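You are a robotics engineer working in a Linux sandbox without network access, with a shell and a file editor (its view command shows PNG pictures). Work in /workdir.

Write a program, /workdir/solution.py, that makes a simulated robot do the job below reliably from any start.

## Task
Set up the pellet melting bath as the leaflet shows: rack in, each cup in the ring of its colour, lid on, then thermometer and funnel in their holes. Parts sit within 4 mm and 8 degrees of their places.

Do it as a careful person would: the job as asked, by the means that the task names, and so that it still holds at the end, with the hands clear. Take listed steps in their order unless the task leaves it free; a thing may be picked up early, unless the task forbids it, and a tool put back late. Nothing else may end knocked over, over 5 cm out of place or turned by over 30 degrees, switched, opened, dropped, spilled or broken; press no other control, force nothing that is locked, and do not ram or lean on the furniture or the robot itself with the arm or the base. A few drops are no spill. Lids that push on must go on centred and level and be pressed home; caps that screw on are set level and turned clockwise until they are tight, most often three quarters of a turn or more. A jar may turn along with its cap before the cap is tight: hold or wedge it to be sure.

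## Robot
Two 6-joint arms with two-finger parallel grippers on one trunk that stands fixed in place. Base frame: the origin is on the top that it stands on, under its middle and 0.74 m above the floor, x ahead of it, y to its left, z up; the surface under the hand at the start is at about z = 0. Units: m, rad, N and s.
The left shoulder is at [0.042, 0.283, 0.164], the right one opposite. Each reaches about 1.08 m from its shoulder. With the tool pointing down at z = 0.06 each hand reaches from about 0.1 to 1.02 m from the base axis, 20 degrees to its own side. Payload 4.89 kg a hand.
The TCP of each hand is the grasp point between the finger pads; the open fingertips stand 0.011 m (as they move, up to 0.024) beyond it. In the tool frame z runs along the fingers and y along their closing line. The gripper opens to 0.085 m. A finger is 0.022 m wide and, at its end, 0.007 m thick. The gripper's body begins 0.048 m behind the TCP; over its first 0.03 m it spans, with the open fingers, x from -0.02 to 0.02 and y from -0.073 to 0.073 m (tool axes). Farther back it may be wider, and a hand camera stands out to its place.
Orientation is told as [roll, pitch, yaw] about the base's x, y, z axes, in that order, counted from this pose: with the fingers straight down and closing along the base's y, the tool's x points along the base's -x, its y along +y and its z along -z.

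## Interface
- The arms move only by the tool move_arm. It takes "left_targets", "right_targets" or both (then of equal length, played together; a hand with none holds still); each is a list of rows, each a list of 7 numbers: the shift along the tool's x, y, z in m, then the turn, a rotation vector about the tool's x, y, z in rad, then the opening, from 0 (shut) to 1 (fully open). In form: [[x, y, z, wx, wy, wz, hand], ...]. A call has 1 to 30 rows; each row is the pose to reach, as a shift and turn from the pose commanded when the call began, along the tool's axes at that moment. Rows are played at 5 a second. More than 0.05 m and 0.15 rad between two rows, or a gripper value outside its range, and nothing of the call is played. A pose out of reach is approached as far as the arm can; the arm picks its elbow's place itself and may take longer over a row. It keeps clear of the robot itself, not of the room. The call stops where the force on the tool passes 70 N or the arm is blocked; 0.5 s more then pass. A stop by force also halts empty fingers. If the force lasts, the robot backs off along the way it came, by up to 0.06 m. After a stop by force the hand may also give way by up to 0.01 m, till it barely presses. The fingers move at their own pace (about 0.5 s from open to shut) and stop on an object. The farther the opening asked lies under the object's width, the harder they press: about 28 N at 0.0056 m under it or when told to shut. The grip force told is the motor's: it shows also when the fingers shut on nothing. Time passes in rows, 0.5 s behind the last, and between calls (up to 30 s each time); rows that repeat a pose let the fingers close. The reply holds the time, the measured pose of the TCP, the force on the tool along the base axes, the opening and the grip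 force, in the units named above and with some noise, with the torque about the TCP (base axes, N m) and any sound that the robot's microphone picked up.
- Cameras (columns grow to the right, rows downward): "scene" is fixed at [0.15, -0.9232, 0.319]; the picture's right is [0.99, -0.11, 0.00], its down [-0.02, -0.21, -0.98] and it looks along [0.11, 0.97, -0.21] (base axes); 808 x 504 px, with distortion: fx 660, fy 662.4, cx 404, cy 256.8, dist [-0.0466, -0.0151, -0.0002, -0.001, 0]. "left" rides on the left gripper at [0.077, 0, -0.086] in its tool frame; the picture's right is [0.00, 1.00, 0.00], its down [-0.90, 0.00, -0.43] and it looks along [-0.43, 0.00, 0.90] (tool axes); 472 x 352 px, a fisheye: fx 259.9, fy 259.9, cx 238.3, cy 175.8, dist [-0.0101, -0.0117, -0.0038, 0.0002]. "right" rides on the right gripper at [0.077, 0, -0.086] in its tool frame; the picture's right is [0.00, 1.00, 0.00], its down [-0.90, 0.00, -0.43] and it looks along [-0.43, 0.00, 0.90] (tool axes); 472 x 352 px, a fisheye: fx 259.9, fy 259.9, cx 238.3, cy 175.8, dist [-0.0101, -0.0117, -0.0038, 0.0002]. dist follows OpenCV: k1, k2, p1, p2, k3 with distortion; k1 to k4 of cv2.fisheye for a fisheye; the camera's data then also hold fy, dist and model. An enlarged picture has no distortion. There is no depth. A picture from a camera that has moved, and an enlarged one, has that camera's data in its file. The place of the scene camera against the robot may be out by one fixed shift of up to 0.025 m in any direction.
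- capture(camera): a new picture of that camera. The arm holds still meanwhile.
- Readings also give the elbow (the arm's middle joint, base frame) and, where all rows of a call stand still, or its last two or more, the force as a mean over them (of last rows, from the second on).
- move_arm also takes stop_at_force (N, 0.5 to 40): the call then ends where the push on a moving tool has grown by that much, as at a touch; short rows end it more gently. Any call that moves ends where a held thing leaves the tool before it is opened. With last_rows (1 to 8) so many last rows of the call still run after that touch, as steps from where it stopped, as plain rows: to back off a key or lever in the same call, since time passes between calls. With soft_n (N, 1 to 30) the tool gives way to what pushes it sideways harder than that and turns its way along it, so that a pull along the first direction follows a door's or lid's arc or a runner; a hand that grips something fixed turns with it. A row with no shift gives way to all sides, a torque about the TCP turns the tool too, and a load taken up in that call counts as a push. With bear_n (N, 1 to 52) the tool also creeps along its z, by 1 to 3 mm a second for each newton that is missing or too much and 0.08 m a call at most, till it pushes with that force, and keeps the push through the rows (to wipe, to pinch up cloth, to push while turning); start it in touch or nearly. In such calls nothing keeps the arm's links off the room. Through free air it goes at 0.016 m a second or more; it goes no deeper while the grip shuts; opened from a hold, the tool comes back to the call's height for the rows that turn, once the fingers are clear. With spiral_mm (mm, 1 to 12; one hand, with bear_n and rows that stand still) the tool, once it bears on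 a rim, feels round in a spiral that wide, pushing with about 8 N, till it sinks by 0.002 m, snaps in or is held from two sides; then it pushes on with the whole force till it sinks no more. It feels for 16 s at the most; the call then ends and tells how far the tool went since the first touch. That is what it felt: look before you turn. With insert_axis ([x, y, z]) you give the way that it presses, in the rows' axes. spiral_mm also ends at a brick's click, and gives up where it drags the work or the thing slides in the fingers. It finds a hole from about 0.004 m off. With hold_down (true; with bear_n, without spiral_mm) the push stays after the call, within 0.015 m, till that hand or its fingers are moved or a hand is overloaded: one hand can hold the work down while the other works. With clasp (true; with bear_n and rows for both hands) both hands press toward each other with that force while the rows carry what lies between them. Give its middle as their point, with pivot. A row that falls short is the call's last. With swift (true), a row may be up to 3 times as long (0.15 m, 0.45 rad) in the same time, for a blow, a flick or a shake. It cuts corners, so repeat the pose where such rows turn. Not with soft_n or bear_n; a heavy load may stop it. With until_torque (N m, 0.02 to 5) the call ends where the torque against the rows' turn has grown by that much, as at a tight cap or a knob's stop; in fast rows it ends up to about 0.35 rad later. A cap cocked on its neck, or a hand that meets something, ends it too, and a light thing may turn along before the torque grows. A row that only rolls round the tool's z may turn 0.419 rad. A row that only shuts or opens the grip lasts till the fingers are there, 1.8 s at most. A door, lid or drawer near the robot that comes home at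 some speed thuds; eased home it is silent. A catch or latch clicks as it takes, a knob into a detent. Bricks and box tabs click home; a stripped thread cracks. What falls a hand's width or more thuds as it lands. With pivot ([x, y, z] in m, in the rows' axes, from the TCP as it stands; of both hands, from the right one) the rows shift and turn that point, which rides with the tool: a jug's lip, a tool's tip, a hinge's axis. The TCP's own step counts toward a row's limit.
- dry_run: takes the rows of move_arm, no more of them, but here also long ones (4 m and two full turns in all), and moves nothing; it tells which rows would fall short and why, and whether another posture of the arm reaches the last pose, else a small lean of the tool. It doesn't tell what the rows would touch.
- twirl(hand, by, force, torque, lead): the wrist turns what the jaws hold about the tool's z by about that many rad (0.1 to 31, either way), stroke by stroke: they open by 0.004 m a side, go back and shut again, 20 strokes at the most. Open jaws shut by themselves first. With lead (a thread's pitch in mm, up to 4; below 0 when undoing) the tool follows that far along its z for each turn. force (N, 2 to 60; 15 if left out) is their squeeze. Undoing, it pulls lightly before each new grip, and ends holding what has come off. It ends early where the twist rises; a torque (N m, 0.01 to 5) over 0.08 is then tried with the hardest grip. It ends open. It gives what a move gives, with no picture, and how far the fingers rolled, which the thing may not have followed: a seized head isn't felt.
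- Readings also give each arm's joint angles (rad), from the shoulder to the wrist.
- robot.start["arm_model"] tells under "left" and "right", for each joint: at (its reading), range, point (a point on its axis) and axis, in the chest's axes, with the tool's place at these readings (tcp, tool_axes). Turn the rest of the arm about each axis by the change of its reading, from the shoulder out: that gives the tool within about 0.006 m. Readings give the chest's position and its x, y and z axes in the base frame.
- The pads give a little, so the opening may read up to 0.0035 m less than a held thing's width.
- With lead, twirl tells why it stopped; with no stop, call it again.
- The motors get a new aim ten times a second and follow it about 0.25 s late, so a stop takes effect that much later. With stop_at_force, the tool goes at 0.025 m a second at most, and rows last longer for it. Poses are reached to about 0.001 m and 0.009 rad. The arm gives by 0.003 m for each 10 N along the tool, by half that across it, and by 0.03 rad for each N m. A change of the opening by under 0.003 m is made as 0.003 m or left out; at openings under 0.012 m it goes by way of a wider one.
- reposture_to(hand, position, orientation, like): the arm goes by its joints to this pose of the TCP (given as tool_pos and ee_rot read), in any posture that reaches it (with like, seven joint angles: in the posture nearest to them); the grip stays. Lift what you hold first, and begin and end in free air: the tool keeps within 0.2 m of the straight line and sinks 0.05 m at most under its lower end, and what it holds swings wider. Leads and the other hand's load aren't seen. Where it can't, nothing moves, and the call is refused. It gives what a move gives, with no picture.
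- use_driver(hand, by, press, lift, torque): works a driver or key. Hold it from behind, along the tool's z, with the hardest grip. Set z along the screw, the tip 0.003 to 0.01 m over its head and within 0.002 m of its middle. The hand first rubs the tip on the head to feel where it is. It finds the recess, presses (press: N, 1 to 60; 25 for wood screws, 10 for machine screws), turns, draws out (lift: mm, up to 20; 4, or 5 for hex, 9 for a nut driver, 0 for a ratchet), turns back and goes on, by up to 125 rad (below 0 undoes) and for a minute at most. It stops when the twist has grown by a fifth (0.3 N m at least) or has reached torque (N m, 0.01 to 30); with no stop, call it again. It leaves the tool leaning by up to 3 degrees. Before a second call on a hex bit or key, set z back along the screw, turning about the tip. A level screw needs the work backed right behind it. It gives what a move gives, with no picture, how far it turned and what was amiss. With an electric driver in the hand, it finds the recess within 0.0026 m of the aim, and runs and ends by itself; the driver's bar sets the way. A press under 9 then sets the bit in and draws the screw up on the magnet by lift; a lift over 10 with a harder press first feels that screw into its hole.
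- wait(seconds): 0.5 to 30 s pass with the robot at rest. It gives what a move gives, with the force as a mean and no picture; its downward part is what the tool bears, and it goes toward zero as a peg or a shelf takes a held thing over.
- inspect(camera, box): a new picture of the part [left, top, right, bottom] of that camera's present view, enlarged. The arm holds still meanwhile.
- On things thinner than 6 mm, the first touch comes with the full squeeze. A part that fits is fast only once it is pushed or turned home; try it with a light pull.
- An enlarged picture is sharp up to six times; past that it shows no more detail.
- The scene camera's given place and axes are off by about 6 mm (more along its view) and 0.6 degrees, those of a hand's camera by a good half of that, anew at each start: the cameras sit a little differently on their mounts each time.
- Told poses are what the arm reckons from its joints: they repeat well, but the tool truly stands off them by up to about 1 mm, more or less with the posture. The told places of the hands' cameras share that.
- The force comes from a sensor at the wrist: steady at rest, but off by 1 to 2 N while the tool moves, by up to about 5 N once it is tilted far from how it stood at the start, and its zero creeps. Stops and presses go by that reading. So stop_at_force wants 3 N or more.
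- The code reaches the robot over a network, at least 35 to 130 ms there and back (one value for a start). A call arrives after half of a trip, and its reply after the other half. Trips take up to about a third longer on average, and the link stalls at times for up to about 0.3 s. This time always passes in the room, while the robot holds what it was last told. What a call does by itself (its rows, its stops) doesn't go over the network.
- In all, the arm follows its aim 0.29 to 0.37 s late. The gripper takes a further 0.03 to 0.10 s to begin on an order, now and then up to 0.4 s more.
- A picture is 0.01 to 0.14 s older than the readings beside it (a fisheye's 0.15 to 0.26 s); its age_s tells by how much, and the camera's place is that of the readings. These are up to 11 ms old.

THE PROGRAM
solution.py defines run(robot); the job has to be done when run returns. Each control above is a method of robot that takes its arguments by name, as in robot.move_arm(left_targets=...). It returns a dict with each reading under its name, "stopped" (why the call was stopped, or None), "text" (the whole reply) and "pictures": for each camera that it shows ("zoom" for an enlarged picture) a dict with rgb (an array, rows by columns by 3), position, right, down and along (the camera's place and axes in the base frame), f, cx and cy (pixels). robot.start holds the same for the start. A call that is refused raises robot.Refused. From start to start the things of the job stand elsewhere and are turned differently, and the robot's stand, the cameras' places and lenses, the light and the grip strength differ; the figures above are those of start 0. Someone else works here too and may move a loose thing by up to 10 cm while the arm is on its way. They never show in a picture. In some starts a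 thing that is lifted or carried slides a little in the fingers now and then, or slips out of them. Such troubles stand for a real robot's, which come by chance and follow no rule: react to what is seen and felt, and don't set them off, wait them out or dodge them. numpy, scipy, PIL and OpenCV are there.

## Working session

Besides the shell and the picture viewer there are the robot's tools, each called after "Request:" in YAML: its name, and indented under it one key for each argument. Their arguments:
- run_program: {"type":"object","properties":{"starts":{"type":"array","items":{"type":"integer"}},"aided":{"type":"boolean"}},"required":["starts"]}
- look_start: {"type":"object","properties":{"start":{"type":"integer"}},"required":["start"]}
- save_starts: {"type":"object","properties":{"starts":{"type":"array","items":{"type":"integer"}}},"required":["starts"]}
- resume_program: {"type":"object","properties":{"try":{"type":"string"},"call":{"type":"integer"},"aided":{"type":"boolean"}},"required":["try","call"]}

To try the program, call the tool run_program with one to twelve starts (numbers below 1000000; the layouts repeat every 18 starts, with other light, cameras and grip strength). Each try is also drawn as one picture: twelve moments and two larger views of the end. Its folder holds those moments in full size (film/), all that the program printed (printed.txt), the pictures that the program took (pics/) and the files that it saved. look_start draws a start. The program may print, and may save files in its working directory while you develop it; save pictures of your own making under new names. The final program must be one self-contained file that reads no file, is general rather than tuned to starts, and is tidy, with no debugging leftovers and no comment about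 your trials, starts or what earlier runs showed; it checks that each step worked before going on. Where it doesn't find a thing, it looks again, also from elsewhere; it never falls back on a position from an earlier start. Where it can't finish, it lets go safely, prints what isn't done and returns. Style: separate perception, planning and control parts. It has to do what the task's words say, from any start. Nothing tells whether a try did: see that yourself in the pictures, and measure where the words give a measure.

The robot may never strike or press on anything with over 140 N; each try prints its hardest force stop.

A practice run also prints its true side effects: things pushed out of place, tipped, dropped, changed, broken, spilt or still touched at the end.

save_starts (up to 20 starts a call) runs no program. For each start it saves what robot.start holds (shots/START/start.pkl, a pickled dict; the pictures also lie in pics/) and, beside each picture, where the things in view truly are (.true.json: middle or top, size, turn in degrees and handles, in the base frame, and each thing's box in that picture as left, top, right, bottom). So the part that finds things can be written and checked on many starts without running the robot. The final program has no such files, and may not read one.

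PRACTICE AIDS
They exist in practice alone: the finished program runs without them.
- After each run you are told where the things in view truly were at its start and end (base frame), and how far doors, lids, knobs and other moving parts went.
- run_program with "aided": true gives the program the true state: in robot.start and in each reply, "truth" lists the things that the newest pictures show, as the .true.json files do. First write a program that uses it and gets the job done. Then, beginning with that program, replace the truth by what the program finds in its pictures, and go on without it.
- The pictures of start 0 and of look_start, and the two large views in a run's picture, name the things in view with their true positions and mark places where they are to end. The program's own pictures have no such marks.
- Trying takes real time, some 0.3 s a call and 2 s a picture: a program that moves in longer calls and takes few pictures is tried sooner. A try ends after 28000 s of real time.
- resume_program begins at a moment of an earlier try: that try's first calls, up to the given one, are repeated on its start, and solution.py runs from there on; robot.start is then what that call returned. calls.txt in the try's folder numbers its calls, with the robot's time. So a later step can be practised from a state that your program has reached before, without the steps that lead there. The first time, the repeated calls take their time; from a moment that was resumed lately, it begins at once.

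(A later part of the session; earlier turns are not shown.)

```bash
cd /workdir; cat src/50_job.py
```

```text
# ======================================================================================
# The job
# ======================================================================================

# Poses for wide views of the whole table, as (x, y, z, pitch, yaw); a second search uses the second set.
SURVEYS = [
    {"right": [(0.35, -0.40, 0.37, 15, 0), (0.35, -0.14, 0.37, 15, 0)],
     "left": [(0.35, 0.08, 0.37, 15, 0), (0.35, 0.34, 0.37, 15, 0)]},
    {"right": [(0.44, -0.52, 0.39, 15, 0), (0.44, -0.27, 0.39, 18, 0), (0.3, -0.1, 0.37, 0, 0)],
     "left": [(0.44, -0.03, 0.39, 18, 0), (0.44, 0.22, 0.39, 18, 0), (0.42, 0.48, 0.39, 15, 0)]}]
# Views of the bath that show how a camera sits, as (yaw toward the other hand, pitch, distance).
CALIBRATION_VIEWS = [(0, 18, 0.25), (-90, -20, 0.26), (90, -10, 0.31)]
SEARCH_ORDER = ["lid", "rack", "funnel", "thermometer", *sorted(CUPS, key=lambda name: name == "white cup")]
MOST_STEPS = 45


class Job:
    def __init__(self, robot):
        self.rig, self.scene = Rig(robot), Scene()
        self.planner = Planner(self.rig.arms, self.scene)
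        self.hand = HANDS[0]
        self.transfer = self.held = None
        self.calibrated = self.sure = False
        self.failed_searches = 0

    # ---- moving and looking

    def skin(self, hand):
        """The points of a hand and of what it holds, in its tool frame."""
        skin = hand_skin(round(max(self.rig.width(hand), self.rig.openings[hand]), 3))
        loaded = self.held is not None and hand == self.transfer.hand
        return np.vstack([skin, apply(self.held, MODELS[self.transfer.name].skin)]) if loaded else skin

    def move(self, hand, target):
        carried = [self.transfer.name] if self.held is not None else []
        room = self.planner.room(hand, *carried, other_joints=self.rig.joints(other_hand(hand)))
        path = room.route(self.rig.tool(hand), target, self.skin(hand))
        if path is None:
            raise Setback(f"the {hand} hand finds no clear way")
        self.hand = hand
        self.rig.follow(hand, path, 0.025 if carried else 0.04)

    def park(self, hand):
        if not self.rig.is_at(hand, self.planner.parks[hand], 0.01, 5 * DEG):
            self.move(hand, self.planner.parks[hand])

    def travel(self, hand, target, opening=None):
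        """Bring a hand to a pose, with the other one out of the way."""
        self.park(other_hand(hand))
        if opening is not None:
            self.rig.openings[hand] = opening
        self.move(hand, target)

    def go_straight(self, hand, *targets, step=0.02):
        poses = [self.rig.tool(hand), *targets]
        self.rig.follow(hand, [pose for a, b in zip(poses, targets) for pose in straight(a, b)], step)

    def look_at(self, hand, name):
        return self.rig.close(hand, apply(self.scene.poses[name], MODELS[name].skin))

    def check_around(self, view, *without):
        """Make sure that the things in a wide view are still where they were."""
        gone = [name for name in self.scene.poses
                if name not in (*without, "board", "leaflet") and self.scene.is_gone(name, [view])]
        if gone:
            raise Setback(f"something has moved: {', '.join(gone)}")

    # ---- finding the things

    def wide_views(self):
        views = []
        for hand, places in SURVEYS[self.failed_searches % len(SURVEYS)].items():
            for x, y, z, pitch, yaw in places:
                self.travel(hand, pose_of((x, y, z), tool_axes(0, pitch * DEG, yaw * DEG)), FULL_OPENING)
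                views += [self.rig.wide(hand),
                          self.rig.close(hand, np.array([(0.12, y - 0.15, 0.03), (0.48, y + 0.15, 0.03)]))]
        return views

    def calibrate_cameras(self, views):
        """Find the bath, and from closer views of it how the cameras sit and see colours."""
        own = {hand: [view for view in views if view.camera is self.rig.cameras[hand]] for hand in HANDS}
        for hand in HANDS:
            self.rig.cameras[hand].balance([view for view in own[hand] if view.fisheye])
        for view in views:
            view.develop()
        self.find_bath(Search(views))
        self.scene.poses["board"] = self.scene.poses["bath"]
        self.find_leaflet(views)
        for hand in HANDS:
            bath, side = self.scene.poses["bath"], self.planner.arms[hand].side
            for yaw, pitch, distance in CALIBRATION_VIEWS:
                self.travel(hand, self.planner.clear_view(hand, apply(bath, BATH.mark), side * yaw * DEG,
                                                          pitch * DEG, distance), FULL_OPENING)
                own[hand].append(self.look_at(hand, "bath"))
            self.scene.poses["bath"] = calibrate(self.rig.cameras[hand], own[hand], bath)
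        self.scene.poses["board"] = fit_pose(BOARD, self.scene.poses["bath"], views, STANDING, 8 * MM)
        self.scene.poses["leaflet"] = fit_pose(LEAFLET, self.scene.poses["leaflet"], views, STANDING, 8 * MM)
        self.calibrated = True

    def find_bath(self, search):
        sighting = search.bath()
        if sighting.score < 0.25:
            self.failed_searches += 1
            raise Setback("the bath isn't in sight")
        self.scene.poses["bath"] = sighting.pose

    def find_leaflet(self, views):
        behind = apply(self.scene.poses["board"], (0, 0.23, -BOARD_TOP))
        self.scene.poses["leaflet"] = search_standing("leaflet", [v for v in views if v.fisheye], behind, 150).pose

    def study(self, name):
        """Look at a part closely from two sides; True if it is there."""
        model, views = MODELS[name], []
        hand, viewpoints = self.planner.viewpoints(name)
        spot = apply(self.scene.poses[name], model.mark)
        for tool in viewpoints:
            self.travel(hand, tool, FULL_OPENING)
            reach = np.linalg.norm(model.skin - model.mark, axis=1).max()
            views.append(self.rig.close(hand, circle(spot, reach, "plain").points))
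        sighting = best_fit(name, views, spot, self.scene.obstacles(name))
        sighting = self.scene.settle(name, sighting, views)
        self.scene.poses[name] = sighting.pose
        return sighting.score > 0.42

    def find_part(self, name, search):
        seated = self.scene.in_a_seat(name, search.views)
        taken = self.scene.taken(name, self.failed_searches % 3 < 2)
        for sighting in [seated] if seated else search.part(name, self.scene.obstacles(name), taken)[:3]:
            if sighting.score > 0.2:
                near = nearest_views(search.views, apply(sighting.pose, MODELS[name].mark))
                score, self.scene.poses[name] = seated or self.scene.settle(name, sighting, near)
                if seated or score > SURE and is_level(self.scene.poses[name]) or self.study(name):
                    self.scene.judge(name)
                    return
        self.scene.forget(name)

    def survey(self):
        """Look over the whole table, and search for all that isn't where it was believed to be."""
        views = self.wide_views()
        if not self.calibrated:
            self.calibrate_cameras(views)
        gone = [name for name in self.scene.poses if name != "board" and self.scene.is_gone(name, views)]
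        search = Search(views)
        if "bath" in gone:
            self.find_bath(search)
            self.scene.unseat("bath")
        if "leaflet" in gone:
            self.find_leaflet(views)
        for name in PARTS:
            if name in gone:
                self.scene.forget(name)
        for name in SEARCH_ORDER:
            if name not in self.scene.poses:
                self.find_part(name, search)
        for name in PARTS:
            if name in self.scene.poses and name not in self.scene.seated:
                self.scene.judge(name)
        missing = [name for name in PARTS if name not in self.scene.poses]
        if missing:
            self.failed_searches += 1
            if self.failed_searches % 3:
                raise Setback(f"not in sight: {', '.join(missing)}")
        self.sure = True

    # ---- picking and placing

    def confirm(self, hand, name):
        """Refine a part's pose from where the hand is, and see that nothing near it has moved."""
        close = self.look_at(hand, name)
        if not self.scene.track(name, [close]):
            self.scene.forget(name)
            raise Setback(f"the {name} isn't where it should be")
        self.scene.judge(name)
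        self.check_around(close if close.fisheye else self.rig.wide(hand), name)

    def pick(self, name, goal):
        transfer = self.planner.next_transfer(name, goal)
        hand, width, planned = transfer.hand, transfer.grasp.width, self.scene.poses[name]
        self.travel(hand, transfer.pick.behind, transfer.pick.opening)
        self.confirm(hand, name)
        pose = self.scene.poses[name]
        reach = self.planner.room(hand, name).reach(pose @ inverse(planned) @ transfer.pick.tool, width,
                                                    self.planner.lift(name, pose),
                                                    [(transfer.pick.opening - width) / 2])
        if reach is None or name in self.scene.seated:
            return
        self.go_straight(hand, reach.behind, blend(reach.behind, reach.tool, 0.4))
        if self.rig.feel(hand, reach.tool, 6, 5 * MM):
            raise Setback(f"the hand met something on its way to the {name}")
        self.rig.grip(hand, width)
        if not self.rig.holds(hand, width):
            raise Setback(f"the fingers missed the {name}")
        self.scene.unseat(name)
        self.transfer, self.held = transfer, inverse(self.rig.tool(hand)) @ pose
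        self.go_straight(hand, reach.above, step=0.012)

    def look_at_load(self):
        """See how the part lies in the hand now; returns the view, and whether it was made out there."""
        name, hand = self.transfer.name, self.transfer.hand
        if not self.rig.holds(hand, self.transfer.grasp.width):
            raise Setback(f"the {name} has left the hand")
        tool = self.rig.tool(hand)
        self.scene.poses[name] = tool @ self.held
        view = self.look_at(hand, name)
        held = self.scene.track_held(name, tool, self.held, [view])
        if held is not None:
            self.held, self.scene.poses[name] = held, tool @ held
        return view, held is not None

    def sight_seat(self):
        """Measure the held part and what is to carry it, with the one camera."""
        name, support = self.transfer.name, SEATS[self.transfer.name][0]
        view, seen = self.look_at_load()
        if not seen:
            raise Setback(f"the {name} can't be made out in the hand")
        if not self.scene.track(support, [view] if view.fisheye else [view, self.look_at(self.hand, support)]):
            raise Setback(f"the {support} isn't where it was")

    def line_up(self, target, height):
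        """Bring the held part to a height straight above a target, looking again after each correction."""
        for _ in range(4):
            reach = self.planner.placing(self.transfer, target, self.held)
            entry, tool = shifted(reach.tool, height * UP), self.rig.tool(self.hand)
            if self.rig.is_at(self.hand, entry, 0.7 * MM, 0.6 * DEG):
                break
            self.go_straight(self.hand, shifted(entry, max(0.0, (tool - entry)[2, 3]) * UP), entry)
            self.look_at_load()
        return reach

    def lower(self, tool, beyond):
        """Lower the held part until it touches; returns how far above its target it is then."""
        now = self.rig.tool(self.hand)
        self.rig.feel(self.hand, shifted(now, ((tool - now)[2, 3] - beyond) * UP), 6, 2.5 * MM)
        if not self.rig.holds(self.hand, self.transfer.grasp.width):
            raise Setback(f"the {self.transfer.name} has left the hand")
        return (self.rig.tool(self.hand) - tool)[2, 3]

    def release(self, reach, target):
        """Let go, draw back and see where the part has come to rest."""
        name, hand = self.transfer.name, self.transfer.hand
        self.rig.set_opening(hand, reach.opening)
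        self.held, self.scene.poses[name] = None, target
        self.go_straight(hand, shifted(self.rig.tool(hand), (reach.behind - reach.tool)[:3, 3]), step=0.02)
        self.rig.set_opening(hand, FULL_OPENING)
        self.confirm(hand, name)

    def seat(self):
        """Put the held part in its place."""
        name, hand = self.transfer.name, self.transfer.hand
        lookout = self.planner.placing(self.transfer, self.scene.goal(name), self.held).above
        if not MODELS[name].round:
            lookout = shifted(lookout, 0.02 * UP - 0.045 * lookout[:3, 0])
        for _ in range(3):
            self.travel(hand, lookout)
            self.sight_seat()
            reach = self.line_up(self.scene.goal(name), ENTRIES[name] + 8 * MM)
            height = self.lower(reach.tool, 5 * MM)
            if height > 6 * MM:
                self.rig.press(hand, 10, 3, spiral_mm=4)
                height = self.lower(reach.tool, 5 * MM)
            if height < 6 * MM:
                return self.release(reach, self.scene.goal(name))
            self.go_straight(hand, shifted(self.rig.tool(hand), (reach.above - self.rig.tool(hand))[2, 3] * UP))
        raise Setback(f"the {name} doesn't go in")

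    def put_down(self, target):
        """Put the held part down at a free place."""
        name, hand = self.transfer.name, self.transfer.hand
        self.travel(hand, self.planner.placing(self.transfer, target, self.held).above)
        self.look_at_load()
        reach = self.line_up(target, 15 * MM)
        self.lower(reach.tool, 15 * MM)
        self.release(reach, target)

    def advance(self, name):
        """Bring a part, or first a part that is in its way, one transfer nearer to its place."""
        if name not in self.scene.poses:
            raise Setback(f"the {name} hasn't been found")
        blockers = self.scene.blockers(name)
        self.pick(*((blockers[0], None) if blockers else (name, self.scene.goal(name))))
        if self.held is not None:
            self.seat() if self.transfer.final else self.put_down(self.transfer.target)

    # ---- setbacks

    def set_aside(self):
        """Put down a part that is still in the hand after a setback."""
        name = self.transfer.name
        store = [self.scene.poses["board"] @ STORES[name]] if name in STORES else []
        for target in [target for targets in self.planner.stages(name) for target in targets] + store:
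            try:
                self.planner.placing(self.transfer, target, self.held)
            except Setback:
                continue
            return self.put_down(target)
        raise Setback(f"there is no place to put the {name} down")

    def back_off(self):
        """Get the working hand out from between the things, with its part if it still has it."""
        hand, tool = self.hand, self.rig.tool(self.hand)
        if self.held is not None and self.rig.holds(hand, self.transfer.grasp.width):
            rise = TRAVEL_HEIGHT + 0.015 - apply(tool, self.skin(hand))[:, 2].min()
            self.rig.feel(hand, shifted(tool, max(rise, 0.01) * UP), 20, 5 * MM)
            return
        if self.held is not None:
            self.scene.forget(self.transfer.name)
            self.held = None
        if self.rig.width(hand) > self.rig.openings[hand] + 1 * MM or self.rig.openings[hand] < 0.01:
            self.rig.set_opening(hand, self.rig.width(hand) + 12 * MM)
        if tool[2, 3] < 0.16:
            self.rig.feel(hand, shifted(tool, -0.09 * tool[:3, 2]), 20, 5 * MM)

    def step(self):
        """Do the next thing that is needed; False when nothing is left."""
        waiting = [name for name in PARTS if name not in self.scene.seated]
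        if self.held is not None:
            self.set_aside()
        elif not self.sure:
            self.survey()
        elif waiting:
            self.advance(waiting[0])
        return bool(waiting)

    def let_go(self):
        """Lower a part that is still in the hand onto what is under it, and open."""
        tool = self.rig.tool(self.hand)
        self.rig.feel(self.hand, shifted(tool, (0.02 - tool[2, 3]) * UP), 5, 3 * MM)
        self.rig.set_opening(self.hand, self.rig.width(self.hand) + 12 * MM)
        self.held = None
        self.back_off()

    def do(self):
        for hand in HANDS:
            tool = self.rig.tool(hand)
            self.go_straight(hand, shifted(tool, max(0.0, 0.42 - tool[2, 3]) * UP), step=0.04)
        for _ in range(MOST_STEPS):
            try:
                if not self.step():
                    break
            except Setback as setback:
                print(f"Setback: {setback}")
                self.sure = False
                self.back_off()
        if self.held is not None:
            self.let_go()
        for hand in (self.hand, other_hand(self.hand)):
            self.park(hand)
        waiting = [name for name in PARTS if name not in self.scene.seated]
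        print(f"Not in place: {', '.join(waiting)}" if waiting else "The bath is set up.")


def run(robot):
    Job(robot).do()
```

```bash
cd /workdir; cat src/00_head.py src/10_outline.py src/12_things.py src/13_seats.py
```

```text
"""Set up the pellet melting bath: rack, four cups, lid, thermometer, funnel.

The file has five parts:
  models      the shapes of the things and of the robot
  perception  finds things in the hand cameras' pictures by fitting their outlines
  planning    chooses grasps, viewpoints and paths that keep clear of everything
  control     moves the arms and carries out picks and placements
  job         the order of the steps, with a check after each of them

Poses are 4 x 4 matrices in the base frame; lengths are in metres.
"""
from collections import namedtuple
from functools import cache
from itertools import combinations, product

import cv2
import numpy as np
from scipy import ndimage
from scipy.spatial.transform import Rotation

MM = 0.001
DEG = np.pi / 180
UP = np.array([0.0, 0.0, 1.0])
HANDS = ("left", "right")


def other_hand(hand):
    return HANDS[1 - HANDS.index(hand)]


def unit(v):
    v = np.asarray(v, float)
    return v / np.maximum(np.linalg.norm(v, axis=-1, keepdims=True), 1e-12)


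def turn(vector):
    return Rotation.from_rotvec(vector).as_matrix()


def turn_vector(matrix):
    return Rotation.from_matrix(matrix).as_rotvec()


def pose_of(position=(0, 0, 0), axes=np.eye(3)):
    pose = np.eye(4)
    pose[:3, :3], pose[:3, 3] = axes, position
    return pose


def level_pose(position, yaw=0.0):
    return pose_of(position, turn(yaw * UP))


def inverse(pose):
    return pose_of(-pose[:3, :3].T @ pose[:3, 3], pose[:3, :3].T)


def apply(pose, points):
    return np.asarray(points, float) @ pose[:3, :3].T + pose[:3, 3]


def shifted(pose, shift):
    return pose_of(pose[:3, 3] + shift, pose[:3, :3])


def turned(pose, vector, about):
    """The pose after a turn about a point."""
    rotation = turn(vector)
    return pose_of(about + rotation @ (pose[:3, 3] - about), rotation @ pose[:3, :3])


def blend(a, b, share):
    """The pose at a share of the way from a to b."""
    rotation = turn(share * turn_vector(a[:3, :3].T @ b[:3, :3]))
    return pose_of(a[:3, 3] + share * (b - a)[:3, 3], a[:3, :3] @ rotation)


def swing(a, b):
    """Rotation vector of the shortest turn from direction a to direction b."""
    axis = np.cross(a, b)
    if np.linalg.norm(axis) < 1e-9:
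        axis = np.cross(a, (0.6, 0.64, 0.48))
    return unit(axis) * angle_between(a, b)


def angle_between(a, b):
    return float(np.arctan2(np.linalg.norm(np.cross(a, b)), np.dot(a, b)))


def heading(angle):
    return np.array([np.cos(angle), np.sin(angle), 0.0])


def yaw_of(pose):
    return float(np.arctan2(pose[1, 0], pose[0, 0]))


def tilt_of(pose):
    return angle_between(pose[:3, 2], UP)


def wrap(angle):
    return (angle + np.pi) % (2 * np.pi) - np.pi


def grid_of(*axes):
    return np.stack(np.meshgrid(*axes, indexing="ij"), -1)


def span(limit, step):
    """From -limit to limit millimetres, in metres."""
    return np.arange(-limit, limit + step / 2, step) * MM


def tool_axes(roll, pitch, yaw):
    """The tool's axes for an orientation as the robot tells it."""
    return Rotation.from_euler("xyz", (roll, pitch, yaw)).as_matrix() @ np.diag([-1.0, 1.0, -1.0])


# ======================================================================================
# Models
# ======================================================================================

# Hue (degrees), saturation and brightness (the table has 1) of each paint, each as the
# four corners of a trapezoid.
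ANY = (-999, -998, 998, 999)
PAINTS = {
    "green": ((48, 56, 85, 100), (0.22, 0.42, 2, 3), (0.10, 0.2, 9, 10)),
    "red": ((-25, -15, 6, 12), (0.25, 0.48, 2, 3), (0.15, 0.3, 9, 10)),
    "orange": ((0, 7, 20, 25), (0.35, 0.58, 2, 3), (0.35, 0.65, 9, 10)),
    "blue": ((190, 200, 225, 240), (0.30, 0.55, 2, 3), (0.08, 0.2, 9, 10)),
    "yellow": ((30, 36, 50, 57), (0.50, 0.70, 2, 3), (0.20, 0.4, 9, 10)),
    "brown": ((2, 11, 27, 34), (0.22, 0.42, 2, 3), (0.08, 0.16, 0.8, 1.15)),
    "wood": ((18, 25, 42, 50), (0.15, 0.28, 0.7, 0.85), (0.30, 0.55, 9, 10)),
    "black": (ANY, (-2, -1, 0.3, 0.55), (-2, -1, 0.42, 0.7)),
    "white": (ANY, (-2, -1, 0.17, 0.32), (0.75, 1.25, 9, 10)),
    "pale": (ANY, (-2, -1, 0.33, 0.5), (0.45, 0.75, 9, 10)),
    "steel": (ANY, ANY, ANY),
    "plain": (ANY, ANY, ANY),
}
PAINT_INDEX = {name: i for i, name in enumerate(PAINTS)}
# How much it speaks against an edge that its paint goes on beyond it; greys are found all over the room.
EXCLUSIVE = np.array([{"black": 0.4, "white": 0.5, "pale": 0.1, "steel": 0.2, "plain": 0.2}.get(name, 0.8)
                      for name in PAINTS])

# Points on edges, each with the edge's direction, its outer side and the paint inside it.
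Outline = namedtuple("Outline", "points along outward paint")


def outline_of(points, along, outward, paint):
    points = np.asarray(points, float)
    return Outline(points, np.broadcast_to(along, points.shape), np.broadcast_to(outward, points.shape),
                   np.full(len(points), PAINT_INDEX[paint]))


def joined(*outlines):
    return Outline(*(np.concatenate(field) for field in zip(*outlines)))


def subset(outline, keep):
    return Outline(*(field[keep] for field in outline))


def circle(centre, radius, paint, count=32, hole=False):
    angles = (np.arange(count) + 0.5) * 2 * np.pi / count
    radial = np.stack([np.cos(angles), np.sin(angles), 0 * angles], 1)
    return outline_of(centre + radius * radial, np.cross(UP, radial), -radial if hole else radial, paint)


def line(a, b, outward, paint, step):
    a, b = np.array(a, float), np.array(b, float)
    count = max(2, round(np.linalg.norm(b - a) / step))
    shares = (np.arange(count)[:, None] + 0.5) / count
    return outline_of(a + shares * (b - a), unit(b - a), outward, paint)


def rounded_box(centre, half_x, half_y, corner, paint, step=8 * MM):
    pieces = []
    arc = circle((0, 0, 0), corner, paint, 16)
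    x, y = half_x - corner, half_y - corner
    pieces.append(arc._replace(points=arc.points + np.sign(arc.points) * (x, y, 0)))
    for s in (-1, 1):
        pieces.append(line((-x, s * half_y, 0), (x, s * half_y, 0), (0, s, 0), paint, step))
        pieces.append(line((s * half_x, -y, 0), (s * half_x, y, 0), (s, 0, 0), paint, step))
    whole = joined(*pieces)
    return whole._replace(points=whole.points + centre)


class Lathe:
    """A solid of revolution about z, given as (radius, height, paint) from the bottom up.

    The paint is that of the face above the corner; None leaves that face's edges out.
    """

    def __init__(self, *profile):
        self.corners = np.array([p[:2] for p in profile], float) * MM
        self.paints = [p[2] for p in profile]
        steps = np.diff(self.corners, axis=0)
        self.normals = unit(np.stack([steps[:, 1], -steps[:, 0]], 1))

    def silhouette(self, eye):
        """The outline of the solid as seen from eye."""
        pieces = []
        reach, side = max(np.hypot(*eye[:2]), 1e-9), np.arctan2(eye[1], eye[0])
        for i, (n_r, n_z) in enumerate(self.normals):
            (r0, z0), (r1, z1), paint = self.corners[i], self.corners[i + 1], self.paints[i]
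            if paint is None:
                continue
            cosine = (r0 - n_z * (eye[2] - z0) / n_r) / reach if abs(n_r) > 0.1 else 2
            if abs(cosine) < 0.97 and abs(z1 - z0) > 2 * MM:
                for s in (-1, 1):
                    out = heading(side + s * np.arccos(cosine))
                    pieces.append(line(r0 * out + z0 * UP, r1 * out + z1 * UP, n_r * out + n_z * UP,
                                       paint, 2.5 * MM))
            m_r, m_z = self.normals[i - 1]
            if i > 0 and m_r * n_z - m_z * n_r > 0:
                ring = circle((0, 0, z0), r0, paint, int(np.clip(r0 / 0.4 / MM, 8, 48)))
                ahead, above = ring.outward @ eye - r0, eye[2] - z0
                edge = (m_r * ahead + m_z * above) * (n_r * ahead + n_z * above) < 0
                ring = ring._replace(outward=ring.outward * (m_r + n_r) + UP * (m_z + n_z))
                pieces.append(subset(ring, edge))
        whole = joined(*pieces)
        return subset(whole, ~self.blocks(whole.points + 0.7 * MM * unit(whole.outward), eye))

    def blocks(self, points, eye, start=-0.1):
        """Which of the sight lines through the points pass through the solid."""
        spans = np.arange(start, 0.1, 2.5 * MM)[:, None, None]
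        samples = points + spans * unit(eye - points)
        radii = np.interp(samples[..., 2], self.corners[:, 1], self.corners[:, 0], 0, 0)
        return (np.hypot(samples[..., 0], samples[..., 1]) < radii).any(0)


# An upright prism with rounded corners, hollow if it has a wall.
Solid = namedtuple("Solid", "pose half corner wall")


def block(centre, half, corner=0, wall=0, axes=np.eye(3)):
    """A solid from measures in millimetres."""
    return Solid(pose_of(np.multiply(centre, MM), axes), np.multiply(half, MM), corner * MM, wall * MM)


def rod(radius, bottom, top, x=0, y=0):
    return block((x, y, (bottom + top) / 2), (radius, radius, (top - bottom) / 2), radius)


def placed(solids, pose):
    return [solid._replace(pose=pose @ solid.pose) for solid in solids]


class Obstacles:
    """Solids, stacked so that many points can be measured against them at once."""

    def __init__(self, solids):
        self.poses, self.halves, self.corners, self.walls = (np.array(field, float) for field in zip(*solids))

    def distances(self, points, among=slice(None)):
        """Signed distances of the points, one row for each solid."""
        poses, corner, wall = self.poses[among], self.corners[among, None], self.walls[among, None]
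        local = np.abs((points - poses[:, None, :3, 3]) @ poses[:, :3, :3]) - self.halves[among, None]
        x, y, z = local[..., 0] + corner, local[..., 1] + corner, local[..., 2]
        side = np.hypot(np.maximum(x, 0), np.maximum(y, 0)) + np.minimum(np.maximum(x, y), 0) - corner
        side = np.where(wall > 0, np.abs(side + wall / 2) - wall / 2, side)
        return np.hypot(np.maximum(side, 0), np.maximum(z, 0)) + np.minimum(np.maximum(side, z), 0)

    def clearances(self, points, limit=0.05):
        """How far each point is from the nearest solid, up to a limit."""
        points = np.atleast_2d(points)
        centre = (points.min(0) + points.max(0)) / 2
        near = self.distances(centre)[:, 0] < np.linalg.norm(points - centre, axis=1).max() + limit
        return self.distances(points, near).min(0, initial=limit)

    def hide(self, points, eye):
        """Which of the points are hidden from the eye."""
        hidden = np.zeros(len(points), bool)
        centre = points.mean(0)
        shares = np.linspace(0, 1, 20)[:, None]
        spreads = np.linalg.norm(points - centre, axis=1).max() * (1 - shares[:, 0]) + 15 * MM
        near = (self.distances(centre + shares * (eye - centre)) < spreads).any(1)
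        if not near.any():
            return hidden
        lengths, gone = np.linalg.norm(eye - points, axis=1), np.full(len(points), 3 * MM)
        for least in np.linspace(1.5, 5, 24) * MM:
            going = ~hidden & (gone < lengths)
            if going.any():
                along = points[going] + (gone / lengths)[going, None] * (eye - points[going])
                gaps = self.distances(along, near).min(0, initial=1.0)
                hidden[going] = gaps < -0.3 * MM
                gone[going] += np.maximum(gaps, least)
        return hidden


def skin_of(solids):
    """Points on the surfaces of solids."""
    points = []
    for solid in solids:
        x, y, z = solid.half
        rim = (circle((0, 0, 0), x, "plain", 16) if solid.corner >= max(x, y)
               else rounded_box((0, 0, 0), x, y, solid.corner, "plain", 20 * MM)).points
        points += [apply(solid.pose, rim + height * UP) for height in np.linspace(-z, z, 2 + int(z / 8 / MM))]
    return np.vstack(points)


class Model:
    """A thing's shape in its own frame: z up from its foot, x along its length.

    mark is the patch of paint that it is looked for by: paint, height of its middle, radius.
    A round thing is the same at every turn about z; a filled one shows pellets at its top.
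    """

    def __init__(self, solids, edges=(), lathe=None, mark=None, round_=False, filled=False):
        self.solids, self.edges, self.lathe, self.round, self.filled = solids, edges, lathe, round_, filled
        self.body, self.skin = Obstacles(solids), skin_of(solids)
        self.paint, height, radius = mark or ("plain", 0, 0)
        self.mark, self.mark_radius = height * MM * UP, radius * MM

    def outline(self, eye):
        """Its edges as seen from eye. The fixed ones lie on faces that look up."""
        facing = [edge for edge in self.edges if not self.round or unit(eye - edge.points[0])[2] > 0.3]
        return joined(*facing, *([self.lathe.silhouette(eye)] if self.lathe else []))


def at(x=0, y=0, z=0):
    return np.array([x, y, z]) * MM


TABLE = block((500, 0, -50), (900, 1500, 50))
WALL = block((800, 0, 500), (50, 1500, 500))
BOARD_TOP = 9 * MM
BOARD = Model(
    [block((0, -36, -4.5), (360, 110, 4.5)), block((-252.5, -108, 35), (66.5, 16, 35), 5)],
    [rounded_box(at(0, -36), 360 * MM, 110 * MM, 1 * MM, "wood", 20 * MM),
     rounded_box(at(-252.5, -108, 70), 66.4 * MM, 16 * MM, 5 * MM, "plain")])
# Beyond the board's right end stand another kit and its leaflet.
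NEIGHBOURS = [block((700, 0, 20), (300, 170, 35)), block((720, 250, 130), (300, 140, 140))]

BATH = Model(
    [block((0, 0, 24), (98, 64, 24), 26, 4), block((0, 0, 3.5), (98, 64, 3.5), 26)],
    [rounded_box(at(z=48), 93.9 * MM, 59.9 * MM, 22.2 * MM, "green"),
     rounded_box(at(z=48), 97.85 * MM, 63.85 * MM, 26.2 * MM, "white")],
    mark=("green", 30, 55))

LEAFLET = Model(
    [block((0, -19, 132), (210, 153, 3), axes=turn((60.3 * DEG, 0, 0))), block((0, 60, 100), (210, 38, 100))],
    [line(at(-210, -96, 1), at(210, -96, 1), (0, -1, -1), "white", 8 * MM)]
    + [line(at(s * 210, -96, 1), at(s * 210, 55, 265), (s, 0, 0), "white", 12 * MM) for s in (-1, 1)])

# The thermometer's end is at -x, the funnel's at +x, as the leaflet shows them from left to right.
RINGS = {"yellow": at(-36, 27), "black": at(36, 27), "white": at(-36, -27), "brown": at(36, -27)}
RING_PAINTS = {"yellow": "wood", "black": "plain", "white": "plain", "brown": "plain"}
RACK_PLATE = 29.5 * MM
RACK = Model(
    [block((0, 0, 28), (91, 57, 1.5), 19), rod(7, 29, 68)]
    + [rod(3, 0, 27, x, y) for x, y in product((-78, 78), (-44, 44))],
    [circle(RINGS[colour] + RACK_PLATE * UP, 25.65 * MM, paint, 28) for colour, paint in RING_PAINTS.items()]
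    + [circle(at(-76, 0, 29.5), 5.75 * MM, "plain", 14), circle(at(76, 0, 29.5), 9.25 * MM, "plain", 18),
       rounded_box(at(z=29.5), 91 * MM, 56.9 * MM, 19.2 * MM, "plain", 12 * MM)],
    Lathe((0, 29.5, None), (7, 29.5, "red"), (7, 66.5, "red"), (5.5, 68, "red"), (0, 68, None)),
    mark=("red", 54, 9))

LID_TOP = 43.5 * MM
HOLES = {"thermometer": at(-76, 0, 43.5), "funnel": at(76, 0, 43.5)}
LID = Model(
    [block((0, 0, 26), (98, 64, 17.5), 26), block((0, 0, 5), (103, 69, 5), 31), rod(11, 43, 65)],
    [circle(HOLES["thermometer"], 11.2 * MM, "orange"), circle(HOLES["thermometer"], 5.3 * MM, "orange", 16, True),
     circle(HOLES["funnel"], 14.8 * MM, "blue"), circle(HOLES["funnel"], 8.9 * MM, "blue", 16, True),
     rounded_box(at(z=43.5), 97 * MM, 63 * MM, 25.4 * MM, "white", 12 * MM)],
    Lathe((0, 43.5, None), (11, 43.5, "green"), (11, 64, "green"), (10, 65, "green"), (0, 65, None)),
    mark=("green", 58, 12))

STEM_WIDTH = 5 * MM
THERMOMETER = Model(
    [rod(2.5, 0, 66), rod(8, 66, 86), rod(19, 86, 97)],
    [circle(at(z=97), 17.3 * MM, "white", 40)],
    lathe=Lathe((0, 0, None), (2.5, 0, "steel"), (2.5, 66, "orange"), (8, 66, "orange"), (8, 86, "orange"),
                (17.5, 86, "orange"), (19, 87.5, "orange"), (19, 95.5, "orange"), (17.5, 97, "orange"), (0, 97, None)),
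    mark=("orange", 87, 15), round_=True)

FUNNEL = Model(
    [rod(6, 0, 58), rod(14, 58, 66), rod(21, 66, 75), rod(25, 75, 94)],
    [circle(at(z=94), 23.6 * MM, "plain", 28, hole=True)],
    lathe=Lathe((0, 0, "blue"), (4.5, 0, "blue"), (6.1, 3.5, "blue"), (6.1, 58, "blue"), (12, 58, "blue"),
                (12, 61, "blue"), (25, 80.5, "blue"), (25, 94, "blue"), (0, 94, None)),
    mark=("blue", 83, 23), round_=True)


def cup_model(colour):
    paint = "pale" if colour == "white" else colour
    return Model([rod(19, 0, 60)], [circle(at(z=60), 17.4 * MM, "plain", 20, hole=True)],
                 lathe=Lathe((0, 0, paint), (18, 0, paint), (19, 1.2, paint), (19, 60, paint), (0, 60, None)),
                 mark=(colour, 32, 22), round_=True, filled=True)


CUPS = {f"{colour} cup": colour for colour in RINGS}
MODELS = {"bath": BATH, "board": BOARD, "leaflet": LEAFLET, "rack": RACK, "lid": LID,
          "thermometer": THERMOMETER, "funnel": FUNNEL, **{name: cup_model(c) for name, c in CUPS.items()}}
PARTS = ["rack", *CUPS, "lid", "thermometer", "funnel"]


# Where each part belongs: what carries it, and its pose there.
BATH_FLOOR = 7 * MM
LID_FOOT = 40 * MM
SEATS = {"rack": ("bath", pose_of(BATH_FLOOR * UP)),
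         **{name: ("rack", pose_of(RINGS[colour])) for name, colour in CUPS.items()},
         "lid": ("bath", pose_of(LID_FOOT * UP)),
         "thermometer": ("lid", pose_of(HOLES["thermometer"] - 66 * MM * UP)),
         "funnel": ("lid", pose_of(HOLES["funnel"] - 58 * MM * UP))}
# How far above its seat a part is when it begins to enter it.
ENTRIES = {"rack": 41 * MM, "lid": 9 * MM, "thermometer": 66 * MM, "funnel": 58 * MM,
           **{name: 31 * MM for name in CUPS}}
# The holes of the holder on the board.
STORES = {"thermometer": pose_of(at(-300, -108, 4)), "funnel": pose_of(at(-205, -108, 12))}
# The tilt at which a round part lies on its side.
LYING = {"thermometer": 79.3 * DEG, "funnel": 76.2 * DEG, **{name: 90 * DEG for name in CUPS}}

# A place to grip a part, in millimetres: how high on its axis, how wide it is there, how far the
# fingertips may reach past it; and how much worse it is than the best one.
Grip = namedtuple("Grip", "height width past cost")
GRIPS = {"rack": [Grip(55, 14, 13, 0)], "lid": [Grip(56, 22, 8, 0)],
         "thermometer": [Grip(91.5, 38, 9, 0), Grip(91.5, 38, 5, 0.3), Grip(73, 16, 7, 0.4), Grip(73, 16, 3.5, 0.7),
                         Grip(52, 5, 5, 0.8), Grip(52, 5, 2.5, 1.1), Grip(38, 5, 2.5, 1.2), Grip(24, 5, 2.5, 1.4)],
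         "funnel": [Grip(87, 50, 11, 0), Grip(42, 12, 7, 0.6), Grip(42, 12, 3.5, 0.9), Grip(22, 12, 3.5, 1.2)],
         **{name: [Grip(48, 38, 10, 0), Grip(30, 38, 9, 0.5)] for name in CUPS}}
```

```bash
cd /workdir; cat src/24_scene.py src/30_plan.py
```

```text
STANDING = doubt((10, 10, 0.3), (0.05, 0.05, 6))
RESTING = doubt(4, 2.5)


def is_level(pose):
    return tilt_of(pose) < 0.5 * DEG


def levelled(model, pose, height):
    """The pose upright with its foot at a height, and its mark above the same place."""
    return level_pose((*apply(pose, model.mark)[:2], height), yaw_of(pose))


def misplacement(model, pose, goal):
    """How far a thing's middle is from its place, and by what angle it is off."""
    gap = pose_gap(pose, goal, model.skin.mean(0))
    angle = angle_between(pose[:3, 2], goal[:3, 2]) if model.round else np.linalg.norm(gap[3:])
    return np.linalg.norm(gap[:3]), angle


class Scene:
    """Where the things are believed to be, and which parts sit in their places."""

    def __init__(self):
        self.poses, self.seated = {}, set()

    def solids(self, *without):
        solids = [TABLE, WALL, *TRUNK]
        if "board" in self.poses:
            solids += placed(NEIGHBOURS, self.poses["board"])
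        for name, pose in self.poses.items():
            if name not in without:
                solids += placed(MODELS[name].solids, pose)
        return solids

    def obstacles(self, *without):
        return Obstacles(self.solids(*without))

    def taken(self, name, with_neighbours):
        """The space in which a part need not be looked for."""
        tall = [solid._replace(half=solid.half + 0.2 * UP) for solid in placed(NEIGHBOURS, self.poses["board"])]
        return Obstacles(self.solids(name) + (tall if with_neighbours else []))

    def goal(self, name):
        """A part's pose in its place; None as long as what carries it isn't in place itself."""
        support, seat = SEATS[name]
        return self.poses[support] @ seat if support == "bath" or support in self.seated else None

    def forget(self, name):
        self.poses.pop(name, None)
        self.unseat(name)

    def unseat(self, name):
        self.seated.discard(name)
        for other, (support, _) in SEATS.items():
            if support == name:
                self.unseat(other)

    def judge(self, name):
        """Note whether a part sits in its place, with a margin on what the job allows."""
        goal = self.goal(name)
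        shift, angle = (1, 1) if goal is None else misplacement(MODELS[name], self.poses[name], goal)
        if shift < 3.2 * MM and angle < 5 * DEG:
            self.seated.add(name)
        else:
            self.unseat(name)
        return name in self.seated

    def refit(self, name, pose, views):
        """Fit a thing anew near a pose; one that stands level stays so. The score is None if it is out of view."""
        model, others = MODELS[name], self.obstacles(name)
        pose = fit_pose(model, pose, views, STANDING if is_level(pose) else RESTING, 5 * MM, others)
        return Sighting(agreement(model, pose, views, others), pose)

    def track(self, name, views):
        """Refine a thing's pose from close views; False if they don't show it there."""
        sighting = self.refit(name, self.poses[name], views)
        if (sighting.score or 0) > LIKELY:
            self.poses[name] = sighting.pose
        return (sighting.score or 0) > LIKELY

    def track_held(self, name, tool, held, views):
        """A held part's pose in the tool frame, or None; it may have slid or swung between the pads."""
        model, others, axes = MODELS[name], self.obstacles(name), tool[:3, :3]
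        prior = doubt((6, 1, 6), (1.5, 8, 4), axes)

        def fitted(start):
            pose = fit_pose(model, start, views, prior, 5 * MM, others)
            shift, angle = misplacement(model, pose, tool @ held)
            return Sighting((agreement(model, pose, views, others) or 0) - 5 * shift - 0.2 * angle, pose)

        best = fitted(tool @ held)
        if best.score < 0.7:
            attitudes = [axes @ turn((0, a * DEG, b * DEG)) @ held[:3, :3] for a in range(-42, 43, 6)
                         for b in ((0,) if model.round else range(-16, 17, 4))]
            shifts = grid_of(span(9, 3), [0], span(15, 3)).reshape(-1, 3) @ axes.T
            rough = rough_poses(model, views, apply(tool @ held, model.mark), attitudes, shifts, 2 * MM)
            best = max([best] + [fitted(pose) for _, pose in rough], key=lambda sighting: sighting.score)
        return inverse(tool) @ best.pose if best.score > LIKELY else None

    def is_gone(self, name, views):
        """Do wide views show the place of a thing, but not the thing?"""
        model, pose, others = MODELS[name], self.poses[name], self.obstacles(name)
        views = [view for view in nearest_views(views, apply(pose, model.mark))
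                 if len(visible_outline(model, pose, view, others).points)
                 > 0.6 * len(seen_outline(model, pose, view).points)]
        if not views or agreement(model, pose, views, others) > 0.45:
            return False
        sighting = self.refit(name, pose, views)
        return (sighting.score or 0) < 0.28 or misplacement(model, sighting.pose, pose)[0] > 5 * MM

    def stands(self, name):
        """The holes and seats in which a part may stand."""
        store = [self.poses["board"] @ STORES[name]] if name in STORES else []
        goal = self.goal(name)
        return store if goal is None else [goal] + store

    def in_a_seat(self, name, views):
        """The sighting of a part in its place or in the holder, if it is there."""
        model = MODELS[name]
        for seat in self.stands(name):
            sighting = self.refit(name, seat, nearest_views(views, apply(seat, model.mark)) or views)
            if (sighting.score or 0) > 0.45 and misplacement(model, sighting.pose, seat)[0] < 4 * MM:
                return sighting
        return None

    def settle(self, name, sighting, views):
        """A nearly upright part is taken to stand level on what is under it, if the pictures allow that."""
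        model, pose = MODELS[name], sighting.pose
        if tilt_of(pose) < (10 if model.round else 2) * DEG:
            heights = [0, BOARD_TOP] + [seat[2, 3] for seat in self.stands(name)
                                        if np.linalg.norm((seat - pose)[:2, 3]) < (0.1 if name in CUPS else 0.01)]
            level = [self.refit(name, levelled(model, pose, height), views)
                     for height in heights if abs(height - pose[2, 3]) < 8 * MM]
            best = max(level, key=lambda entry: entry.score or 0, default=None)
            if best and (best.score or 0) > sighting.score - 0.04:
                return best
        return sighting

    def blockers(self, name):
        """The loose parts that lie above a part or in the way to its place."""
        model, goal = MODELS[name], self.goal(name)
        swept = Obstacles([solid for pose in (self.poses[name], goal) if pose is not None
                           for height in np.arange(6, 90, 4) * MM
                           for solid in placed(model.solids, shifted(pose, height * UP))])
        return [other for other in PARTS if other != name and other in self.poses and other not in self.seated
                and swept.clearances(apply(self.poses[other], MODELS[other].skin)).min() < -1 * MM]

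    def resting_pose(self, name, place, axes):
        """A part's pose with its middle above a place, resting on the board or the table."""
        skin = MODELS[name].skin @ axes.T
        on_board = BOARD.body.distances(apply(inverse(self.poses["board"]), (*place, BOARD_TOP / 2)))[0, 0] < 0
        return pose_of((*(place - skin.mean(0)[:2]), on_board * BOARD_TOP - skin[:, 2].min()), axes)

    def free_places(self, name, count=5):
        """Level places with room around them to put a part down, those near it first."""
        places = grid_of(np.arange(0.2, 0.5, 0.02), np.arange(-0.46, 0.62, 0.02)).reshape(-1, 2)
        size = np.linalg.norm(np.ptp(MODELS[name].skin, axis=0)) / 2
        slab = BOARD.solids[0]._replace(half=np.r_[BOARD.solids[0].half[:2], 1])
        edge = Obstacles(placed([slab], self.poses["board"])).distances(np.c_[places, 0 * places[:, 0]])[0]
        upright = [solid._replace(half=solid.half + (0, 0, 0.1)) for solid in self.solids("board", name)[1:]
                   + placed(BOARD.solids[1:], self.poses["board"])]
        room = Obstacles(upright).clearances(np.c_[places, 0 * places[:, 0] + 0.04], 1) - size
        costs = np.linalg.norm(places - self.poses[name][:2, 3], axis=1) + 6 * np.maximum(0.06 - room, 0)
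        chosen = []
        for i in np.argsort(costs):
            if (len(chosen) < count and room[i] > 0.01 and abs(edge[i]) > size + 0.005
                    and all(np.linalg.norm(places[i] - place) > 0.07 for place in chosen)):
                chosen.append(places[i])
        return chosen


# ======================================================================================
# Planning
# ======================================================================================

class Setback(Exception):
    """A step didn't go as planned."""


TRAVEL_HEIGHT = 0.095
ALONG_AXIS = tool_axes(0, 0, 0)

# hold is the tool's pose in the part's frame; lean > 0 puts the part's foot on the camera's side.
Grasp = namedtuple("Grasp", "hold width lean cost")
# A tool pose at a part, with the poses straight behind and straight above it.
Reach = namedtuple("Reach", "tool behind above opening joints cost")
# The move of a part by one hand, into its place (final) or to a pose on the way there.
Transfer = namedtuple("Transfer", "name hand grasp pick place target final cost")


@cache
def grasps_of(name):
    """All grasps across a part's axis in which only the pads touch it, the best first."""
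    grasps = []
    leans = np.arange(-135, 181, 15) if MODELS[name].round else np.arange(-45, 46, 15)
    for grip, lean in product(GRIPS[name], leans * DEG):
        axes, width = ALONG_AXIS @ turn((0, -lean, 0)), grip.width * MM
        hold = pose_of(grip.height * MM * UP - axes[:, 2] * (fingertip_depth(width) - grip.past * MM), axes)
        if MODELS[name].body.clearances(apply(hold, hand_skin(width + 3 * MM))).min() > 0:
            grasps.append(Grasp(hold, width, lean, grip.cost + abs(lean) / 2))
    return sorted(grasps, key=lambda grasp: grasp.cost)


def spins(pose, step=15):
    """A pose turned about its own z, by steps that begin with its y level."""
    z = pose[:3, 2]
    y = unit(np.cross(UP, z)) if tilt_of(pose) > 12 * DEG else pose[:3, 1]
    first = pose_of(pose[:3, 3], np.stack([np.cross(y, z), y, z], 1))
    return [first @ level_pose((0, 0, 0), angle * DEG) for angle in range(0, 360, step)]


def suits_seating(name, grasp):
    """Does a grasp hold the part firmly, with its foot in the camera's view?"""
    return grasp.width == GRIPS[name][0].width * MM and -16 * DEG < grasp.lean < (62 if name in STORES else 46) * DEG


def straight(a, b, step=0.02):
    """The poses on the way from a to b."""
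    vector = turn_vector(a[:3, :3].T @ b[:3, :3])
    count = int(max(np.linalg.norm((b - a)[:3, 3]) / step, np.linalg.norm(vector) / 0.1)) + 1
    return [blend(a, b, k / count) for k in range(1, count + 1)]


def aimed_at(target, yaw, pitch, distance):
    """The tool pose from which the camera sees a target above the fingers."""
    axes = tool_axes(0, pitch, yaw)
    sight = axes @ (-np.sin(17 * DEG), 0, np.cos(17 * DEG))
    return pose_of(target - distance * sight - axes @ CAMERA_IN_TOOL[:3, 3], axes)


class Room:
    """The room that one arm has while the other one stands still."""

    def __init__(self, arm, solids):
        self.arm, self.obstacles = arm, Obstacles(solids)

    def at(self, tool, skin, joints=None):
        """The least clearance of the hand's points and the arm, less their margins; -1 if out of reach."""
        joints = self.arm.solve(tool) if joints is None else joints
        if joints is None:
            return -1.0
        points, links = apply(tool, skin), self.arm.links(joints)
        margins = 0.05 * np.maximum(0.02 - skin[:, 2], 0)
        hand = self.obstacles.clearances(points) - margins
        own = Obstacles(self.arm.stand() + [capsule(*link) for link in links[:4]]).clearances(points[::5]) - 12 * MM
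        cores = np.vstack([np.linspace(a, b, 9) for a, b, _ in links])
        arm = self.obstacles.clearances(cores, 0.15) - np.repeat([link[2] for link in links], 9) - 12 * MM
        return min(hand.min(), own.min(), arm.min())

    def along(self, poses, skin, needed=-1.0):
        """The least room on a way; the count ends where there is less than needed."""
        least, before = 1.0, None
        for pose in poses:
            joints = self.arm.solve(pose)
            if joints is None or before is not None and np.abs(joints - before).max() > 0.8:
                return -1.0
            least, before = min(least, self.at(pose, skin, joints)), joints
            if least < needed:
                break
        return least

    def reach(self, tool, width, lift, gaps):
        """How the hand comes to a tool pose and leaves it, with the widest gap at the pads that fits; or None."""
        joints = self.arm.solve(tool) if tool[2, 2] < -0.3 and abs(tool[2, 1]) < 0.6 else None
        if joints is None:
            return None
        back = np.clip((TRAVEL_HEIGHT + 0.02 - tool[2, 3]) / -tool[2, 2], 0.07, 0.13)
        behind, above = shifted(tool, -back * tool[:3, 2]), shifted(tool, lift * UP)
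        shut = self.along([tool, blend(tool, above, 0.2), blend(tool, above, 0.6), above], hand_skin(width), 2 * MM)
        options = []
        for gap in gaps if shut > 2 * MM else ():
            opening = width + 2 * gap
            room = self.along([tool, blend(tool, behind, 0.2), blend(tool, behind, 0.5), behind],
                              hand_skin(opening), 2 * MM)
            if room > 2 * MM:
                cost = (angle_between(-tool[:3, 2], UP) / 1.5 + 150 * max(0.0, 8 * MM - min(room, shut))
                        + 60 * (gaps[0] - gap) + self.arm.strain(joints) + 3 * max(0.0, self.arm.side * tool[1, 3] - 0.1))
                options.append(Reach(tool, behind, above, opening, joints, cost))
                if room > 8 * MM:
                    break
        return min(options, key=lambda option: option.cost, default=None)

    def route(self, start, end, skin):
        """Tool poses from start to end: up, across by the joints, and down, as low as is safe."""
        needed = min(15 * MM, self.at(start, skin) - 2 * MM, self.at(end, skin) - 2 * MM)
        options = []
        for rise in (0, 0.03, 0.06, 0.1, 0.15, 0.2, 0.26, 0.33):
            height = min(start[2, 3], end[2, 3]) + rise
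            a, b = (shifted(pose, max(0.0, height - pose[2, 3]) * UP) for pose in (start, end))
            q_a, q_b = self.arm.solve(a), self.arm.solve(b)
            if q_a is None or q_b is None:
                continue
            count = int(np.abs(q_b - q_a).max() / 0.06) + 1
            across = [self.arm.tool(q) for q in np.linspace(q_a, q_b, count + 1)[1:]]
            path = straight(start, a) + across + straight(b, end)
            options.append((self.along(path, skin, 0), path))
            if options[-1][0] > max(needed, 0):
                return path
        room, path = max(options, key=lambda option: option[0], default=(-1, None))
        return path if room > min(needed, 3 * MM) else None


class Planner:
    """Chooses hands, grasps, viewpoints and paths for the scene as it is believed to be."""

    def __init__(self, arms, scene):
        self.arms, self.scene = arms, scene
        self.parks = {hand: pose_of((0.41, -arm.side * 0.38, 0.42), ALONG_AXIS) for hand, arm in arms.items()}

    def room(self, hand, *without, other_joints=None):
        """The room of a hand; the other arm is parked unless its joints are given."""
        other = self.arms[other_hand(hand)]
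        joints = other.solve(self.parks[other_hand(hand)]) if other_joints is None else other_joints
        return Room(self.arms[hand], self.scene.solids(*without) + other.solids(joints))

    def lift(self, name, pose):
        """How far a part is raised from a pose to travel."""
        lowest = apply(pose, MODELS[name].skin)[:, 2].min()
        return max(TRAVEL_HEIGHT + (0.012 if name in STORES else 0) - lowest, 0.055)

    def reaches(self, room, name, pose, hold, width, picking):
        """The ways to a part at a pose, for each turn of the hold about the part's axis (None where there is none)."""
        gaps = (11 * MM, 6 * MM, 3.5 * MM) if picking else (6 * MM,)
        turns = spins(pose) if MODELS[name].round else [pose @ spin for spin in spins(np.eye(4))]
        return [room.reach(spun @ hold, width, self.lift(name, pose), gaps) for spun in turns]

    def transfer(self, name, target, final, picks):
        """The best way to bring a part to a target in one grasp, or None; picks caches the ways to take it."""
        rooms = {hand: self.room(hand, name) for hand in HANDS}
        best = None
        for grasp, hand in product(grasps_of(name), HANDS):
            if final and not suits_seating(name, grasp) or best and best.cost < 2 * grasp.cost + 0.4:
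                continue
            key = hand, grasp.lean, grasp.cost
            if key not in picks:
                picks[key] = self.reaches(rooms[hand], name, self.scene.poses[name], grasp.hold, grasp.width, True)
            if not any(picks[key]):
                continue
            places = self.reaches(rooms[hand], name, target, grasp.hold, grasp.width, False)
            for pick, place in (product if MODELS[name].round else zip)(picks[key], places):
                if pick and place:
                    cost = grasp.cost + pick.cost + place.cost + np.linalg.norm(pick.joints - place.joints) / 10
                    if final and not MODELS[name].round:
                        # The camera sees past a long part only from over its long side.
                        cost += 3 * abs(place.tool[:3, 0] @ target[:3, 0])
                    if best is None or cost < best.cost:
                        best = Transfer(name, hand, grasp, pick, place, target, final, cost)
        return best

    def stages(self, name):
        """Poses at free places from which a part can be brought on more easily."""
        standing, lying = [], []
        for place in self.scene.free_places(name):
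            if name not in STORES:
                standing.append([self.scene.resting_pose(name, place, self.scene.poses["bath"][:3, :3])])
            if name in LYING:
                lying.append([self.scene.resting_pose(name, place, turn(LYING[name] * heading(angle * DEG)))
                              for angle in range(0, 360, 45)])
        return standing + lying

    def ease(self, name, pose):
        """What it costs at least to take a lying part in a grasp that can stand it up; None if there is no way."""
        grasps = [grasp for grasp in grasps_of(name) if suits_seating(name, grasp) and grasp.lean > 40 * DEG][:1]
        reaches = [reach for hand in HANDS for grasp in grasps
                   for reach in self.reaches(self.room(hand, name), name, pose, grasp.hold, grasp.width, True) if reach]
        return min((reach.cost for reach in reaches), default=None)

    def next_transfer(self, name, goal):
        """Straight into the part's place if that is safe; else to a free place, to take it anew there."""
        picks = {}
        direct = None if goal is None else self.transfer(name, goal, True, picks)
        if direct and direct.cost < 3.2:
            return direct
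        for targets in self.stages(name):
            eases = [(0 if is_level(target) else self.ease(name, target), target) for target in targets]
            eases = sorted((entry for entry in eases if entry[0] is not None), key=lambda entry: entry[0])
            options = [(ease, self.transfer(name, target, False, picks)) for ease, target in eases[:3]]
            options = [option._replace(cost=option.cost + 2 * ease) for ease, option in options if option]
            if options:
                return min(options + ([direct] if direct else []),
                           key=lambda option: option.cost * (1.5 if option.final else 1))
        if direct is None:
            raise Setback(f"there is no safe way to move the {name}")
        return direct

    def placing(self, transfer, target, held):
        """The way to the target for the part as it is really held, nearest to the planned one."""
        name, room = transfer.name, self.room(transfer.hand, transfer.name)
        turns = spins(target, 5) if MODELS[name].round else [target]
        tools = sorted((spun @ inverse(held) for spun in turns), key=lambda tool: np.abs(tool - transfer.place.tool).sum())
        for tool in tools:
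            reach = room.reach(tool, transfer.grasp.width, self.lift(name, target), (5 * MM,))
            if reach:
                return reach
        raise Setback(f"the {name} can't be put down as it is held")

    def clear_view(self, hand, target, yaw, pitch, distance):
        """A pose that aims the camera at a target, drawn back as far as is needed to keep clear."""
        room = self.room(hand)
        for more, lean in product((0, 0.04, 0.08, 0.12, 0.2), (1, 0)):
            tool = aimed_at(target, yaw, lean * pitch, distance + more)
            if room.at(tool, hand_skin(FULL_OPENING)) > 0.025:
                return tool
        return aimed_at(target, 0, 15 * DEG, 0.42)

    def viewpoints(self, name):
        """A hand, and poses from which its camera sees a part well from different sides."""
        model, pose = MODELS[name], self.scene.poses[name]
        centre, others = apply(pose, model.skin.mean(0)), self.scene.obstacles(name)
        for hand in sorted(HANDS, key=lambda hand: np.linalg.norm(self.arms[hand].base - centre)):
            room, options = self.room(hand), []
            for yaw, pitch, distance in product(range(-135, 181, 45), (-15, 10, 35), (0.27, 0.34)):
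                tool = aimed_at(centre, yaw * DEG, pitch * DEG, distance)
                if room.at(tool, hand_skin(FULL_OPENING)) > 0.025:
                    eye = apply(tool, CAMERA_IN_TOOL[:3, 3])
                    sight = unit(eye - centre)
                    merit = (0.3 * abs(sight @ pose[:3, 2]) - 2 * others.hide(apply(pose, model.skin), eye).mean()
                             - 2 * distance - room.arm.strain(room.arm.solve(tool)))
                    options.append((merit, sight, tool))
            pairs = [(a[0] + b[0] + 1.5 * min(angle_between(a[1], b[1]), 50 * DEG), a[2], b[2])
                     for a, b in combinations(options, 2)]
            if pairs:
                return hand, max(pairs, key=lambda pair: pair[0])[1:]
        raise Setback(f"there is no room to look at the {name}")
```

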